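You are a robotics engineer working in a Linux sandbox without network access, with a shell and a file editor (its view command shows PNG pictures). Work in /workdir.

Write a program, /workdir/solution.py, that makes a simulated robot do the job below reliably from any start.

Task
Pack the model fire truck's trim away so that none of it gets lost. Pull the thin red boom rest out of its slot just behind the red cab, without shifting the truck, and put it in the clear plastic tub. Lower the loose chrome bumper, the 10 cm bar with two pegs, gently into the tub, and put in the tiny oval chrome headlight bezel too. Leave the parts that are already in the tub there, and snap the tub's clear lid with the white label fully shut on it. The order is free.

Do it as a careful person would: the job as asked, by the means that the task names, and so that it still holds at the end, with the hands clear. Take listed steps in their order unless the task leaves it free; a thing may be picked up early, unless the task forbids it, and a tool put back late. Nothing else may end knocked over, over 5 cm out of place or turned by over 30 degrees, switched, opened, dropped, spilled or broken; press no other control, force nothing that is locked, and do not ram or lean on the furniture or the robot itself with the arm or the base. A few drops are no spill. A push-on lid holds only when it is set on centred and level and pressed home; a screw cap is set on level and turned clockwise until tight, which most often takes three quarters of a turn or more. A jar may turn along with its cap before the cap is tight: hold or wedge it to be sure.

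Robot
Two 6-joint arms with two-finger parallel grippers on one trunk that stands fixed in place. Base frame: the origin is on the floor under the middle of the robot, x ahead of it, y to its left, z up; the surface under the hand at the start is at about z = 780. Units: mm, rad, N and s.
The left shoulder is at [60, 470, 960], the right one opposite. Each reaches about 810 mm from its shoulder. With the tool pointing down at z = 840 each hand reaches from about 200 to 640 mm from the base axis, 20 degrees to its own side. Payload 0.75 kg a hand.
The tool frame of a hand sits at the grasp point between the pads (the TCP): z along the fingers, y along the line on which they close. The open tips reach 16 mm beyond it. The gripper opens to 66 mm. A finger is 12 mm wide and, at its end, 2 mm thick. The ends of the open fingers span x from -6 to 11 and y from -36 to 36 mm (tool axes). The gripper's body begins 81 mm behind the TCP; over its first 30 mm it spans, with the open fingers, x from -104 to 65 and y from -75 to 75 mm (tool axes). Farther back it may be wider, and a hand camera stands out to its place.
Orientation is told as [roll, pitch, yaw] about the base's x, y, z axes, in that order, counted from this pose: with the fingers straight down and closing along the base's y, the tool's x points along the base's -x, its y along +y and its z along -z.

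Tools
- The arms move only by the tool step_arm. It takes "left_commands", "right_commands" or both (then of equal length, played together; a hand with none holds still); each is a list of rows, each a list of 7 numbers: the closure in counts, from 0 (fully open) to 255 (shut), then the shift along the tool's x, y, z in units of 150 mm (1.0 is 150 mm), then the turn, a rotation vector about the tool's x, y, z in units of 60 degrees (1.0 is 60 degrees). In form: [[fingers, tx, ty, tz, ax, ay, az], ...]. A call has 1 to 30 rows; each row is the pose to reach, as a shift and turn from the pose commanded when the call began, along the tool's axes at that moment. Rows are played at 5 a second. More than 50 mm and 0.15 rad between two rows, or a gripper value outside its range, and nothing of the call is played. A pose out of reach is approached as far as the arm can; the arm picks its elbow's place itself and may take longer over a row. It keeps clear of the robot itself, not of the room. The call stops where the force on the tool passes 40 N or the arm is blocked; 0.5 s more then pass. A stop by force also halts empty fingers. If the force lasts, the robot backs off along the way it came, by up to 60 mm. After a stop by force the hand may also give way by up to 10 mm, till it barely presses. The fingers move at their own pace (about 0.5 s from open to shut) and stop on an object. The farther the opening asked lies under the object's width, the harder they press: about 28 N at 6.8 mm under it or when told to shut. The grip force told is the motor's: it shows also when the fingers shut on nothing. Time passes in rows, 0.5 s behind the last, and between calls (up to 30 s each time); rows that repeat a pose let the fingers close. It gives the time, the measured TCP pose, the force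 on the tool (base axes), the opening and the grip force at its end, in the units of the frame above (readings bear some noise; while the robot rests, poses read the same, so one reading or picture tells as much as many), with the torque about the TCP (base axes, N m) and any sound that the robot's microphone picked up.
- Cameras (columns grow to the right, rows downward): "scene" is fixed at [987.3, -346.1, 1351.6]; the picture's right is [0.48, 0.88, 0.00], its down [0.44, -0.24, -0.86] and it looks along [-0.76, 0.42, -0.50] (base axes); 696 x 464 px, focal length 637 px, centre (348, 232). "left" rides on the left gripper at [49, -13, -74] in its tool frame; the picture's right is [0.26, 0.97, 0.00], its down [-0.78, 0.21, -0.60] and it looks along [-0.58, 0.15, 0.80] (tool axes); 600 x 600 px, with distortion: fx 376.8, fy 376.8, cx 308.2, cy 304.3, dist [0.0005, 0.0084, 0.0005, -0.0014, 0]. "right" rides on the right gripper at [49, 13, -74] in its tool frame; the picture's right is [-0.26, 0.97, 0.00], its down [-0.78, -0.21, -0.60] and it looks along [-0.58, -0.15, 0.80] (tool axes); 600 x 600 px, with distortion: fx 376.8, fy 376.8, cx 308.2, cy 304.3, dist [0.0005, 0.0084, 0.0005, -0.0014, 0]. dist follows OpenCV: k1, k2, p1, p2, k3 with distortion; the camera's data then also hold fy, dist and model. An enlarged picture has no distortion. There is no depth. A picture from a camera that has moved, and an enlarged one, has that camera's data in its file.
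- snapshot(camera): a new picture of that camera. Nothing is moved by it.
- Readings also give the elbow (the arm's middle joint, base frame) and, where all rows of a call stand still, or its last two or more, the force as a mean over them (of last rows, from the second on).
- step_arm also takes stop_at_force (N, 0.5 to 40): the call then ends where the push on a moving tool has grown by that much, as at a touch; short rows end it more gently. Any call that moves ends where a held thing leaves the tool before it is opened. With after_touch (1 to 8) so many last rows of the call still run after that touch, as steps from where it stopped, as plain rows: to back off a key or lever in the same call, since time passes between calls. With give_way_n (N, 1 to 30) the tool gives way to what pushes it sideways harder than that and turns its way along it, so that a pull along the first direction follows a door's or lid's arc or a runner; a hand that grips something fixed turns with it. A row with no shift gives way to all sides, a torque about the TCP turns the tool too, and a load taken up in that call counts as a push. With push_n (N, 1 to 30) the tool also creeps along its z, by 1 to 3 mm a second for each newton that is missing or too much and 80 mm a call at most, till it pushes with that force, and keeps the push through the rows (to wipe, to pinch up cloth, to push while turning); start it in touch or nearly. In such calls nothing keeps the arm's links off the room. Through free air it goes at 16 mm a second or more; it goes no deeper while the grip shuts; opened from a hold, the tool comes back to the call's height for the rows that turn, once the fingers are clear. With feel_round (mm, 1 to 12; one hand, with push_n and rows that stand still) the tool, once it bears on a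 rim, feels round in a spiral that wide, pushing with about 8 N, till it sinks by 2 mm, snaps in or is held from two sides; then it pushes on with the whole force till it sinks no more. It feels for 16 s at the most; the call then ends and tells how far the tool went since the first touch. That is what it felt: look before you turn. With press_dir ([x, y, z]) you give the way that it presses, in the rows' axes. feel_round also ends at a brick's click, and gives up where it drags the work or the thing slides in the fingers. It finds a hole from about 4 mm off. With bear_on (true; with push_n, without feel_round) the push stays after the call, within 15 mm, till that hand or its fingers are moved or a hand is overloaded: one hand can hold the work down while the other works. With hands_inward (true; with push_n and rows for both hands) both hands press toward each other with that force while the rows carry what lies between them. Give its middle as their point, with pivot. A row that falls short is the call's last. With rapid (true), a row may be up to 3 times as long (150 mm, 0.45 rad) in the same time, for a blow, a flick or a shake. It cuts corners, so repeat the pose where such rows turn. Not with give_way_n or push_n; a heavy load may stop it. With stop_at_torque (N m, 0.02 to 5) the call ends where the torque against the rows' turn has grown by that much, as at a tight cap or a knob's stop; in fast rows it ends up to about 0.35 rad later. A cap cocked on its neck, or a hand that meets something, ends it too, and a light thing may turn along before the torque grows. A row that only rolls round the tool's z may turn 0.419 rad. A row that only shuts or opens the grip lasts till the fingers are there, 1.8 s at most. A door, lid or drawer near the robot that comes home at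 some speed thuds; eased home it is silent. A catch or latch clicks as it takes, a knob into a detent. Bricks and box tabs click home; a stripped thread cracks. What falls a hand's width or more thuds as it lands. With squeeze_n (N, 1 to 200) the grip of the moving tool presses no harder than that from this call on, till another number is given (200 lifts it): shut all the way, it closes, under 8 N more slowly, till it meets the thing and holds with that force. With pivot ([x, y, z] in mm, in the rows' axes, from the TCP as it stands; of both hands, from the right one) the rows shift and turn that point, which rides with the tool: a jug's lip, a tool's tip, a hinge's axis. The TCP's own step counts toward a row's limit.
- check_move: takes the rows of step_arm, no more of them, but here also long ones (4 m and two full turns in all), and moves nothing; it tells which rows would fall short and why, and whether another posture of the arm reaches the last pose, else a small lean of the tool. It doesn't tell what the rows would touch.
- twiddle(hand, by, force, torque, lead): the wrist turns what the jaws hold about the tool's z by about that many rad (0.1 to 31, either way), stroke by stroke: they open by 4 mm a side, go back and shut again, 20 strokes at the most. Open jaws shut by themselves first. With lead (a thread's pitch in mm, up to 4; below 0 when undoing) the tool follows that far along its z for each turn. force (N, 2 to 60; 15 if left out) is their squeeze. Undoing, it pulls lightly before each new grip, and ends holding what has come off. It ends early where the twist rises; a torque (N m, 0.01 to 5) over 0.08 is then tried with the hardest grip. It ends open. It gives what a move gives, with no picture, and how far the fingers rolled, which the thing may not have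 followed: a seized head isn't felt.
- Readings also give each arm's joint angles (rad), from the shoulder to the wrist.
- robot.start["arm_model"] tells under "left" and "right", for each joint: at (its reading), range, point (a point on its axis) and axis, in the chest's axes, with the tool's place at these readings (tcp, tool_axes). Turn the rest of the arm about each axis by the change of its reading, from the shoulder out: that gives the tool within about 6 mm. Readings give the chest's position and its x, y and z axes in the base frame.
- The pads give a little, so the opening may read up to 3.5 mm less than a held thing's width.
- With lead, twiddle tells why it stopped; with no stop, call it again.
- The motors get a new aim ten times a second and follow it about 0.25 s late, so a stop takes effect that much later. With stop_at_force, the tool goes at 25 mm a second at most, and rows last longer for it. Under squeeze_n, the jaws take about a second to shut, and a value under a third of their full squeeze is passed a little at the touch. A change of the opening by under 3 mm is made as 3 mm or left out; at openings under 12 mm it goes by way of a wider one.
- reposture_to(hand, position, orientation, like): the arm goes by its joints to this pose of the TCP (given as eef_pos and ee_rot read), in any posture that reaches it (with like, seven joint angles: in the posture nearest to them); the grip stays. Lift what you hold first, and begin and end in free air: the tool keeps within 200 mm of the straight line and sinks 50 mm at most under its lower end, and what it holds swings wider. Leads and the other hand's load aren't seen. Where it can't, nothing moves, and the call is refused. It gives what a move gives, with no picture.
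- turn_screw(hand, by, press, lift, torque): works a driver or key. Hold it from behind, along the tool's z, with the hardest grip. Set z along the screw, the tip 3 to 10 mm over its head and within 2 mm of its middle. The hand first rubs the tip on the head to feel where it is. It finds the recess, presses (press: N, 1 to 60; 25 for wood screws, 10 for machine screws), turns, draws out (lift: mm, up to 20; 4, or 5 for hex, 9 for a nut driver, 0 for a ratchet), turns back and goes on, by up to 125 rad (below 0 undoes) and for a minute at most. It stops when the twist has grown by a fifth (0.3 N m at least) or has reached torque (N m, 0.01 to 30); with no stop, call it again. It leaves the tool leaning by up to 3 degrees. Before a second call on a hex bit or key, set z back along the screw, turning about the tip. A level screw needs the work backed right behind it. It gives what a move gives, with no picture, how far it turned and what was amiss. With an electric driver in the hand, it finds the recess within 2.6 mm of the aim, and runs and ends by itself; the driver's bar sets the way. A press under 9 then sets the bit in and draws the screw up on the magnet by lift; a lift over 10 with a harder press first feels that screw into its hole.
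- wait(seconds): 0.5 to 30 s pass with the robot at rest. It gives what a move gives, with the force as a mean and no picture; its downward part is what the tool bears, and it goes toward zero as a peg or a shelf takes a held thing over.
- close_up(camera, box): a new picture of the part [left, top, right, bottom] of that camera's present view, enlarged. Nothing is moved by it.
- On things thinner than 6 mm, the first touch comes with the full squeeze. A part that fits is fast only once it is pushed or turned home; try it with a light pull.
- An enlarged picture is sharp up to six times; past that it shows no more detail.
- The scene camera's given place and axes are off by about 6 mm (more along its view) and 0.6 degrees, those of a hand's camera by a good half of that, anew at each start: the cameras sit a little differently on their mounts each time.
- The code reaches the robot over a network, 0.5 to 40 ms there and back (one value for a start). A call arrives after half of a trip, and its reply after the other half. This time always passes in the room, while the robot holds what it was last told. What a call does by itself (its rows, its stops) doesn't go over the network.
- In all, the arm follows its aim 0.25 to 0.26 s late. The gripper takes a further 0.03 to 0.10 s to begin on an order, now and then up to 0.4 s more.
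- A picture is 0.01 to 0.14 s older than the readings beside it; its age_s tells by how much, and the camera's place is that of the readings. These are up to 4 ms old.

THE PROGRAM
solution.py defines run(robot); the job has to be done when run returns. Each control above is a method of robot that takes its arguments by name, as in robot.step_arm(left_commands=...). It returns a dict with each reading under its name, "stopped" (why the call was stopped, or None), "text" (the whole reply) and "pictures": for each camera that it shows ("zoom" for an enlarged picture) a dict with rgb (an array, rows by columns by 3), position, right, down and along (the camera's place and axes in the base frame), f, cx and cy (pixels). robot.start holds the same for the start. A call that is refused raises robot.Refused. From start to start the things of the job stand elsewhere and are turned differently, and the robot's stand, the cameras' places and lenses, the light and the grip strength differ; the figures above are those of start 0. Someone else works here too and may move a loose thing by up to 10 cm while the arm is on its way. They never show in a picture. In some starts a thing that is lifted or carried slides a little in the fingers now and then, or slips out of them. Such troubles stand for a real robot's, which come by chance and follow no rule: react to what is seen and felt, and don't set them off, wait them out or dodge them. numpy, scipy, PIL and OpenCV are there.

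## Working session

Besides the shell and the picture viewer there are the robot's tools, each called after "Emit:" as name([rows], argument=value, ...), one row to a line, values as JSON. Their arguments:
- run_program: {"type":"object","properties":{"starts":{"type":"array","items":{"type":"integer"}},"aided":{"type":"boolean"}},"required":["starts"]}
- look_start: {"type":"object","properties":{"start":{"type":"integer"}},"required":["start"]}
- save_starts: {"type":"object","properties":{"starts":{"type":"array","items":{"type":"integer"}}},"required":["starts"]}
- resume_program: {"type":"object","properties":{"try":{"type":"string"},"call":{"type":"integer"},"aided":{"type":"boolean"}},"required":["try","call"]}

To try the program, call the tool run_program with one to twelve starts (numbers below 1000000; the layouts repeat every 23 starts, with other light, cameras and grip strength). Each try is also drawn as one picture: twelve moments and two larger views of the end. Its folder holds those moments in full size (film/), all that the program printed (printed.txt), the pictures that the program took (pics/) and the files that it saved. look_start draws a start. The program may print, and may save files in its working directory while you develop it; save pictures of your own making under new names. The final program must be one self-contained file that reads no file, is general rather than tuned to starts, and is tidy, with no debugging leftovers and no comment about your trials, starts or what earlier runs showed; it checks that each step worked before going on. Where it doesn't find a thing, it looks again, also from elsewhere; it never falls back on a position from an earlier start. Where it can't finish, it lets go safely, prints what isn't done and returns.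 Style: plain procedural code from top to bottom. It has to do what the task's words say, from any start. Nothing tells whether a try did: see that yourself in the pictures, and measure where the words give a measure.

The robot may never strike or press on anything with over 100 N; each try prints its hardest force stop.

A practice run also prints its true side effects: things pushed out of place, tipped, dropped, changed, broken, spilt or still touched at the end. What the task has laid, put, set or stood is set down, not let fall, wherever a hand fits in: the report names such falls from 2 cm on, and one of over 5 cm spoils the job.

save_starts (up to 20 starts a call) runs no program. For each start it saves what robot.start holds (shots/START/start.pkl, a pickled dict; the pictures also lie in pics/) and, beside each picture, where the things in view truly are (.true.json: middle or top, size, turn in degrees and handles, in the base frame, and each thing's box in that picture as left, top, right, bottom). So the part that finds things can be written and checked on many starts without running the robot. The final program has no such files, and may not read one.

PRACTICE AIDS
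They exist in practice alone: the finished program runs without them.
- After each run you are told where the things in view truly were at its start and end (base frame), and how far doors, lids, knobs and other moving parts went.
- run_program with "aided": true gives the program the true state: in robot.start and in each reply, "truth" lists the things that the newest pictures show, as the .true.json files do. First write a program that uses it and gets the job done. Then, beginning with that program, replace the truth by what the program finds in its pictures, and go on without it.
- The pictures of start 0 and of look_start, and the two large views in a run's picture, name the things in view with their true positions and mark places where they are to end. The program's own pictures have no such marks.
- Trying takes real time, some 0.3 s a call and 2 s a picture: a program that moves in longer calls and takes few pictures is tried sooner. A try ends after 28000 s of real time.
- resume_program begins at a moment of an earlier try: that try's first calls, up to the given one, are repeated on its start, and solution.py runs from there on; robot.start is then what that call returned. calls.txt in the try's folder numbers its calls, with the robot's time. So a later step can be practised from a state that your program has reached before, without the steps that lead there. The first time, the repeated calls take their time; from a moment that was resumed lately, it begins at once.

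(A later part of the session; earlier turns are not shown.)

```bash
cd /workdir; sed -n 1,420p solution.py
```

```text
"""Packs the fire truck's bumper, boom rest and headlight bezel into the tub and snaps its lid shut.

The hands' cameras first learn how far the joints read off. Each part is then found by its shape, gripped
after a last look, set down on a free spot of the tub's floor and seen to lie there. One hand sets the
lid on while the other watches; it is centred, pressed till it snaps, and seen to lie level.
"""
from itertools import product
from types import SimpleNamespace

import cv2
import numpy as np
from scipy import fft, ndimage
from scipy.optimize import least_squares
from scipy.spatial.transform import Rotation

# ---------------------------------------------------------------- geometry
# Lengths are in mm and angles in rad. A pose is a 4 x 4 matrix in the base frame.

DEG = np.pi / 180
UP = np.array([0.0, 0.0, 1.0])
TABLE = 780.0
CRUISING = 930.0                # height of the TCP at which the hand clears all that is on the table
NEAREST = 250.0                 # least x at which a hand keeps well clear of the trunk
TOOL_DOWN = np.diag([-1.0, 1.0, -1.0])
TIP = 16.0                      # fingertips beyond the TCP
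PADS = np.array([3.0, 0.0, TIP])  # middle of the fingertips in the tool frame
FULL_OPENING = 66.0
SHOULDER = {"left": np.array([60.0, 470.0, 960.0]), "right": np.array([60.0, -470.0, 960.0])}
OTHER = {"left": "right", "right": "left"}
UPPER_ARM, FOREARM, HAND_LENGTH, ELBOW_OFFSET = 305.8, 299.9, 199.6, 0.1962


def rot_x(a):
    c, s = np.cos(a), np.sin(a)
    return np.array([[1, 0, 0], [0, c, -s], [0, s, c]])


def rot_y(a):
    c, s = np.cos(a), np.sin(a)
    return np.array([[c, 0, s], [0, 1, 0], [-s, 0, c]])


def rot_z(a):
    c, s = np.cos(a), np.sin(a)
    return np.array([[c, -s, 0], [s, c, 0], [0, 0, 1]])


def rot_of(vector):
    return cv2.Rodrigues(np.asarray(vector, float))[0]


def vector_of(rotation):
    axis = (rotation - rotation.T)[(2, 0, 1), (1, 2, 0)] / 2
    sine = np.linalg.norm(axis)
    return axis * np.arctan2(sine, (np.trace(rotation) - 1) / 2) / max(sine, 1e-12)


def unit(v):
    return v / np.linalg.norm(v, axis=-1, keepdims=True)


def wrap(a, period=2 * np.pi):
    return (a + period / 2) % period - period / 2


def pose(rotation, position):
    result = np.eye(4)
    result[:3, :3], result[:3, 3] = rotation, position
    return result


def flat_pose(x, y, yaw, z=TABLE):
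    return pose(rot_z(yaw), (x, y, z))


def inverse(frame):
    return pose(frame[:3, :3].T, -frame[:3, :3].T @ frame[:3, 3])


def apply(frame, points):
    return np.asarray(points, float) @ frame[:3, :3].T + frame[:3, 3]


def shifted(frame, shift):
    return pose(frame[:3, :3], frame[:3, 3] + shift)


def nudged(frame, change):
    """The pose turned about its own origin by change[:3] and shifted by change[3:] (base axes)."""
    return pose(rot_of(change[:3]) @ frame[:3, :3], frame[:3, 3] + change[3:6])


def difference(a, b):
    """The change that nudges pose b into pose a."""
    return np.r_[vector_of(a[:3, :3] @ b[:3, :3].T), a[:3, 3] - b[:3, 3]]


def yaw_of(frame):
    return np.arctan2(frame[1, 0], frame[0, 0])


def tilt_of(frame):
    return np.arccos(np.clip(frame[2, 2], -1, 1))


def forward_kinematics(hand, q):
    waist = rot_z(q[0])
    forearm = waist @ rot_y(q[1] + q[2])
    tool = forearm @ rot_z(q[3]) @ rot_y(q[4]) @ rot_z(q[5])
    elbow = SHOULDER[hand] + (waist @ rot_y(q[1] + ELBOW_OFFSET))[:, 2] * UPPER_ARM
    return pose(tool, elbow + forearm[:, 2] * FOREARM + tool[:, 2] * HAND_LENGTH)


def wrist_of(hand, tool):
    """The wrist's place as seen from the shoulder."""
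    return tool[:3, 3] - tool[:3, 2] * HAND_LENGTH - SHOULDER[hand]


def inverse_kinematics(hand, tool):
    wrist = wrist_of(hand, tool)
    span = min(np.linalg.norm(wrist), UPPER_ARM + FOREARM - 0.3)
    lean = np.arctan2(np.hypot(wrist[0], wrist[1]), wrist[2])
    above = np.arccos(np.clip((UPPER_ARM ** 2 + span ** 2 - FOREARM ** 2) / (2 * UPPER_ARM * span), -1, 1))
    below = np.arccos(np.clip((FOREARM ** 2 + span ** 2 - UPPER_ARM ** 2) / (2 * FOREARM * span), -1, 1))
    waist, shoulder = np.arctan2(wrist[1], wrist[0]), lean - above - ELBOW_OFFSET
    rest = (rot_z(waist) @ rot_y(lean + below)).T @ tool[:3, :3]
    return np.array([waist, shoulder, lean + below - shoulder, np.arctan2(rest[1, 2], rest[0, 2]),
                     np.arccos(np.clip(rest[2, 2], -1, 1)), np.arctan2(rest[2, 1], -rest[2, 0])])


def true_tool(arm, q):
    """Where the tool is at these joint readings; arm.errors holds the joints' offsets and the shoulder's shift."""
    return shifted(forward_kinematics(arm.hand, q + arm.errors[:6]), arm.errors[6:])


def joints_for(arm, tool):
    return inverse_kinematics(arm.hand, shifted(tool, -arm.errors[6:])) - arm.errors[:6]


def span_of(arm, q):
    """How far the wrist reads from the shoulder. Toward 590, the joints' friction alone reads as a 40 N push."""
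    return np.linalg.norm(wrist_of(arm.hand, forward_kinematics(arm.hand, q)))


def reachable(arm, tool, span=588.0):
    """Whether the arm reaches this pose with room to spare in every joint."""
    q = joints_for(arm, tool)
    return bool(250 < np.linalg.norm(wrist_of(arm.hand, tool)) < 602 and span_of(arm, q) < span and q[1] < 1.15
                and abs(q[3]) < 1.9 and 0.3 < q[4] < 2.08 and abs(q[5]) < 2.85)


def drawn_in(arm, tool):
    """The pose, brought level toward the shoulder as far as it takes to keep the elbow well bent."""
    for _ in range(3):
        excess = max(span_of(arm, joints_for(arm, tool)) - 578, 0)
        tool = shifted(tool, -excess * unit(wrist_of(arm.hand, tool) * (1, 1, 0)))
    return tool


# ---------------------------------------------------------------- pictures

def nominal_mount(hand):
    """The hand camera's pose in the tool frame, as drawn."""
    side = 1 if hand == "right" else -1
    axes = np.array([[-0.2559 * side, 0.9667, 0.0], [-0.7758, -0.2055 * side, -0.5966],
                     [-0.5769, -0.1521 * side, 0.8026]])
    return pose(Rotation.from_matrix(axes.T).as_matrix(), (48.6, 12.95 * side, -74.5))


def plain_view(picture):
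    """A picture with its lens and the camera's place as told."""
    axes = Rotation.from_matrix(np.array([picture["right"], picture["down"], picture["along"]]).T)
    dist = picture.get("dist")
    return SimpleNamespace(rgb=np.ascontiguousarray(picture["rgb"]), shade=np.array(picture["rgb"], np.float32),
                           focal=np.array([picture["f"], picture.get("fy") or picture["f"]]),
                           centre=np.array([picture["cx"], picture["cy"]]),
                           dist=np.zeros(5) if dist is None else np.asarray(dist, float),
                           camera=pose(axes.as_matrix(), picture["position"]))


def view_of(arm, picture):
    """A hand's picture, with the joint readings behind it and the fingers' opening."""
    view = plain_view(picture)
    view.arm, view.opening, view.shade = arm, arm.opening, None
    view.q = inverse_kinematics(arm.hand, view.camera @ inverse(nominal_mount(arm.hand)))
    return renewed(view)


def renewed(view):
    """The view with its camera's place worked out from what is now known of the arm."""
    view.camera = true_tool(view.arm, view.q) @ view.arm.mount
    return view


def to_pixels(view, points):
    """Pixels of points given in the camera's own frame."""
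    depth = np.maximum(points[..., 2], 1.0)
    x, y = np.clip(points[..., 0] / depth, -1.5, 1.5), np.clip(points[..., 1] / depth, -1.5, 1.5)
    k1, k2, p1, p2, k3 = view.dist
    r2 = x * x + y * y
    gain = 1 + r2 * (k1 + r2 * (k2 + r2 * k3))
    bent = np.stack([x * gain + 2 * p1 * x * y + p2 * (r2 + 2 * x * x),
                     y * gain + p1 * (r2 + 2 * y * y) + 2 * p2 * x * y], -1)
    return bent * view.focal + view.centre


def project(view, points):
    return to_pixels(view, apply(inverse(view.camera), points))


def sample(image, pixels):
    """The image's values at these pixels (an array of rows by columns by 2); NaN outside it."""
    return cv2.remap(image, pixels.astype(np.float32), None, cv2.INTER_LINEAR,
                     borderMode=cv2.BORDER_CONSTANT, borderValue=(np.nan,) * 4)


def clear_of_fingers(view):
    """The picture as floats, with NaN where the hand's own fingers are."""
    if view.shade is None:
        hidden = np.zeros(view.rgb.shape[:2], np.uint8)
        for side in (1, -1):
            for piece in (FINGER_HULL[:8], FINGER_HULL[4:]):
                corners = (piece + (0, view.opening / 2, 0)) * (1, side, 1)
                pixels = to_pixels(view, apply(inverse(view.arm.mount), corners))
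                cv2.fillConvexPoly(hidden, cv2.convexHull(pixels.astype(np.int32)), 1)
        hidden = cv2.dilate(hidden, np.ones((7, 7), np.uint8)) > 0
        view.shade = np.where(hidden[..., None], np.nan, view.rgb).astype(np.float32)
    return view.shade


def plan_grid(frame, half, step):
    """A grid of points in a frame's x-y plane: columns run along its x, rows along its y."""
    x, y = np.meshgrid(np.arange(-half[0], half[0] + step / 2, step), np.arange(-half[1], half[1] + step / 2, step))
    return apply(frame, np.stack([x, y, np.zeros_like(x)], -1))


def plan_picture(view, grid):
    """What the picture shows at the grid's points, smoothed so that a coarse grid misses no line."""
    step = np.linalg.norm(grid[0, 1] - grid[0, 0])
    nearest = np.linalg.norm(grid[::8, ::8] - view.camera[:3, 3], axis=-1).min()
    blur = 0.4 * step * view.focal[0] / nearest
    image = clear_of_fingers(view)
    return sample(cv2.GaussianBlur(image, (0, 0), blur) if blur > 0.6 else image, project(view, grid))


def across_line(view, frame, points, tangents):
    """Pixels of a line's points (given in frame) and the unit normals to the line's picture."""
    to_camera = inverse(view.camera) @ frame
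    pixels = to_pixels(view, apply(to_camera, points))
    along = unit(to_pixels(view, apply(to_camera, points + 0.1 * tangents)) - pixels + 1e-12)
    return pixels, along[:, ::-1] * (1, -1)


def find_across(image, pixels, normals, reach, order, width=1.0):
    """Seeks a rising edge (order 1) or a bright line (order 2) along each normal.

    Gives the pixels found and their strengths, 0 where there is none within reach."""
    margin = int(8 * width + 4)
    offsets = np.arange(-round(2 * reach) - margin, round(2 * reach) + margin + 1) / 2
    lines = pixels[:, None] + offsets[:, None] * normals[:, None]
    along = (normals[:, ::-1] * (1, -1))[:, None]
    profile = np.mean([sample(image, lines + k * along) for k in (-2, -1, 0, 1, 2)], 0)
    seen = np.isfinite(profile[:, margin // 2:-(margin // 2)]).all(1)
    profile = np.nan_to_num(profile - np.nan_to_num(profile[:, [len(offsets) // 2]]))
    response = ndimage.gaussian_filter1d(profile, 2 * width, axis=1, order=order)[:, margin:-margin]
    response *= (2 * width) ** order * (1 if order == 1 else -1)
    best = response.argmax(1)
    inner = np.clip(best, 1, response.shape[1] - 2)
    before, peak, after = (response[np.arange(len(best)), inner + k] for k in (-1, 0, 1))
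    fine = np.clip(0.5 * (before - after) / np.minimum(before - 2 * peak + after, -1e-9), -1, 1)
    found = pixels + (offsets[margin + inner] + fine / 2)[:, None] * normals
    return found, np.where(seen & (best == inner), np.maximum(peak, 0), 0.0), seen


def settle_pose(frame, misfit, prior, scale, rounds=4):
    """Robust Gauss-Newton fit of a pose; gives the pose and the misfit's information matrix."""
    steps = np.diag([1e-4] * 3 + [1e-2] * 3)
    for _ in range(rounds):
        errors, pulls = misfit(frame), prior(frame)
        trials = [nudged(frame, step) for step in steps]
        slopes = np.stack([misfit(t) - errors for t in trials], 1) / steps.diagonal()
        springs = np.stack([prior(t) - pulls for t in trials], 1) / steps.diagonal()
        weights = 1 / (scale ** 2 + errors ** 2) / 4
        information = slopes.T @ (slopes * weights[:, None])
        frame = nudged(frame, -np.linalg.solve(information + springs.T @ springs,
                                               slopes.T @ (weights * errors) + springs.T @ pulls))
    return frame, information


# ---------------------------------------------------------------- where the hand truly is

# Corners that enclose a finger, from its tip back to its root (tool frame, y from its inner face).
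FINGER_HULL = np.array([(x, y, z) for z, xs, thick in ((16.4, (-2.2, 8.2), 1.8), (-30, (-12.5, 19.5), 17.5),
                                                       (-55, (-24, 29), 27)) for x in xs for y in (0, thick)], float)

BODY = np.array([(x, y, z) for x in np.linspace(-104, 65, 8) for y in np.linspace(-75, 75, 7) for z in (-81, -111)])


def hand_points(opening):
    """Points on the outside of the fingers and of the gripper's body (tool frame)."""
    tip, middle, root = FINGER_HULL.reshape(3, 4, 3)
    rings = ([tip + share * (middle - tip) for share in np.linspace(0, 1, 13)]
             + [middle + share * (root - middle) for share in (0.25, 0.5, 0.75, 1.0)])
    finger = np.vstack(rings) + (0, opening / 2, 0)
    return np.vstack([finger, finger * (1, -1, 1), BODY])


def finger_edges(hand, opening):
    """Points and tangents of the fingers' outline as the hand's camera sees it (tool frame)."""
    points, tangents = [], []
    for side, far_x, top in ((1, -5.8, (16.4, 13.6)), (-1, -9.2, (16.6, 12.3))):
        side *= 1 if hand == "right" else -1
        outer, inner, far = (8.0, 1.6, 16.2), (8.0, 0, 16.2), (-2.0, 0, 16.2)
        for start, end, count in (((*top, -20), outer, 14), (inner, far, 6), (far, (far_x, 0, -20), 14)):
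            start, end = ((np.array(p) + (0, opening / 2, 0)) * (1, side, 1) for p in (start, end))
            points.append(start + np.linspace(0.15, 0.85, count)[:, None] * (end - start))
            tangents.append(np.tile(-side * unit(end - start), (count, 1)))
    return np.vstack(points), np.vstack(tangents)


def calibrate_mount(view):
    """Finds how the camera sits on the hand from the open fingers' outline. Tells whether it did."""
    arm = view.arm
    image = np.minimum(view.rgb.max(2), 150).astype(np.float32) / 100
    points, tangents = finger_edges(arm.hand, view.opening)
    nominal = nominal_mount(arm.hand)
    mount, spread = nominal, np.array([0.3 * DEG] * 3 + [3.0] * 3)
    for reach in (34, 20, 10, 5, 3):
        pixels, normals = across_line(view, view.camera @ inverse(mount), points, tangents)
        found, strength, _ = find_across(image, pixels, normals, reach, 1)
        good = strength > 0.08

        def misfit(trial):
            return ((to_pixels(view, apply(inverse(trial), points)) - found) * normals).sum(1)[good]

        mount, _ = settle_pose(mount, misfit, lambda trial: difference(trial, nominal) / spread, reach / 6)
    if np.sum(np.abs(misfit(mount)) < 1.0) < 0.75 * len(points):
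        return False
    arm.mount = mount
    view.camera, view.shade = true_tool(arm, view.q) @ mount, None
    return True


# ---------------------------------------------------------------- the clear tub and its lid
# Both show as pale lines on the wood: rounded rectangles of (half length, half width,
# corner radius, height). Their frames lie in their undersides, with x along the length.

TUB_RIM, TUB_FLOOR = (91.0, 63.1, 49.2, 49.2), (81.9, 54.0, 40.2, 1.0)
LID_PANEL, LID_CREST = (85.1, 57.2, 43.4, 1.0), (88.1, 60.2, 46.5, 7.0)
LABEL = np.array([(-48.9, -43.3), (-45.3, -45.0), (-41.8, -45.1), (-15.1, -40.7), (17.3, -38.3), (25.3, -38.2),
                  (51.5, -40.0), (56.1, -39.7), (59.8, -38.0), (62.0, -35.7), (63.3, -32.7), (63.7, -30.3),
                  (61.7, 11.0), (61.0, 15.4), (59.5, 17.7), (57.9, 19.2), (55.7, 20.2), (53.0, 20.5),
                  (-34.0, 16.5), (-37.2, 16.0), (-40.5, 13.7), (-42.3, 9.7), (-47.7, -18.2), (-52.2, -33.0),
                  (-52.5, -37.0), (-51.5, -40.4)])
HALF_TURN = flat_pose(0, 0, np.pi, 0)


def along_polygon(corners, height, count=160):
    """Evenly spread points on a closed polygon, and their tangents."""
    ring = np.vstack([corners, corners[:1]])
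    gone = np.r_[0, np.cumsum(np.linalg.norm(np.diff(ring, axis=0), axis=1))]
    at = np.arange(count) * gone[-1] / count
    before, points, after = (np.c_[np.interp((at + k) % gone[-1], gone, ring[:, 0]),
                                   np.interp((at + k) % gone[-1], gone, ring[:, 1]), np.full(count, height)]
                             for k in (-1, 0, 1))
    return points, unit(after - before)


def outline(shape, count=160):
    """Evenly spread points on a rounded rectangle, anticlockwise, and their tangents."""
    length, width, radius, height = shape
    turn = (np.arange(4)[:, None] + np.linspace(0, 1, 40)).ravel() * np.pi / 2
    corners = np.repeat([(1, 1), (-1, 1), (-1, -1), (1, -1)], 40, 0) * (length - radius, width - radius)
    return along_polygon(corners + radius * np.c_[np.cos(turn), np.sin(turn)], height, count)


def depth_inside(shape, points):
    """How far points (in the shape's frame) lie inside a rounded rectangle; below 0 outside."""
    beyond = np.abs(points[..., :2]) - (shape[0] - shape[2], shape[1] - shape[2])
    return shape[2] - np.linalg.norm(np.maximum(beyond, 0), axis=-1) - np.minimum(beyond.max(-1), 0)


def paleness(image):
    return np.log(image[..., 2] + 20)


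def ring_candidates(view, shape, centre, half, count=3):
    """Flat poses at which a ring of this shape best follows the picture's pale lines."""
    grid = plan_grid(flat_pose(*centre[:2], 0, centre[2] + shape[3]), half, 1.0)
    pale = paleness(plan_picture(view, grid))
    xx, yy, xy = (ndimage.gaussian_filter(pale, 1.3, order=o, truncate=3.5) for o in ((0, 2), (2, 0), (1, 1)))
    lines = np.nan_to_num((xx - yy) + 2j * xy) * (np.nan_to_num(xx + yy) < 0)
    lines /= np.hypot(np.abs(lines), 0.02)
    lines = (cv2.GaussianBlur(lines.real, (0, 0), 2.2) + 1j * cv2.GaussianBlur(lines.imag, (0, 0), 2.2))[::2, ::2]
    size = [fft.next_fast_len(n + 52) for n in lines.shape]
    spectrum = fft.fft2(lines.astype(np.complex64), size)
    points, tangents = outline(shape, 240)
    best, best_yaw = np.full(lines.shape, -np.inf), np.zeros(lines.shape)
    for yaw in np.arange(0, 180, 7.5) * DEG:
        heading = np.exp(2j * (np.arctan2(tangents[:, 1], tangents[:, 0]) + yaw))
        for scale in (0.95, 1.0, 1.05):
            cells = np.round(points @ rot_z(yaw).T * scale / 2).astype(int)
            stencil = np.zeros(size, np.complex64)
            np.add.at(stencil, (cells[:, 1], cells[:, 0]), heading)
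            score = fft.ifft2(spectrum * np.conj(fft.fft2(stencil))).real[:lines.shape[0], :lines.shape[1]]
            best_yaw[score > best] = yaw
            best = np.maximum(best, score)
    found = []
    for _ in range(count):
        row, column = np.unravel_index(best.argmax(), best.shape)
        found.append(flat_pose(*grid[2 * row, 2 * column, :2], best_yaw[row, column], centre[2]))
        best[max(row - 5, 0):row + 6, max(column - 5, 0):column + 6] = -np.inf
    return found


def pale_line(shape):
    return (*outline(shape), 2, 0.012)


def fit_lines(view, guess, stages, slack):
```

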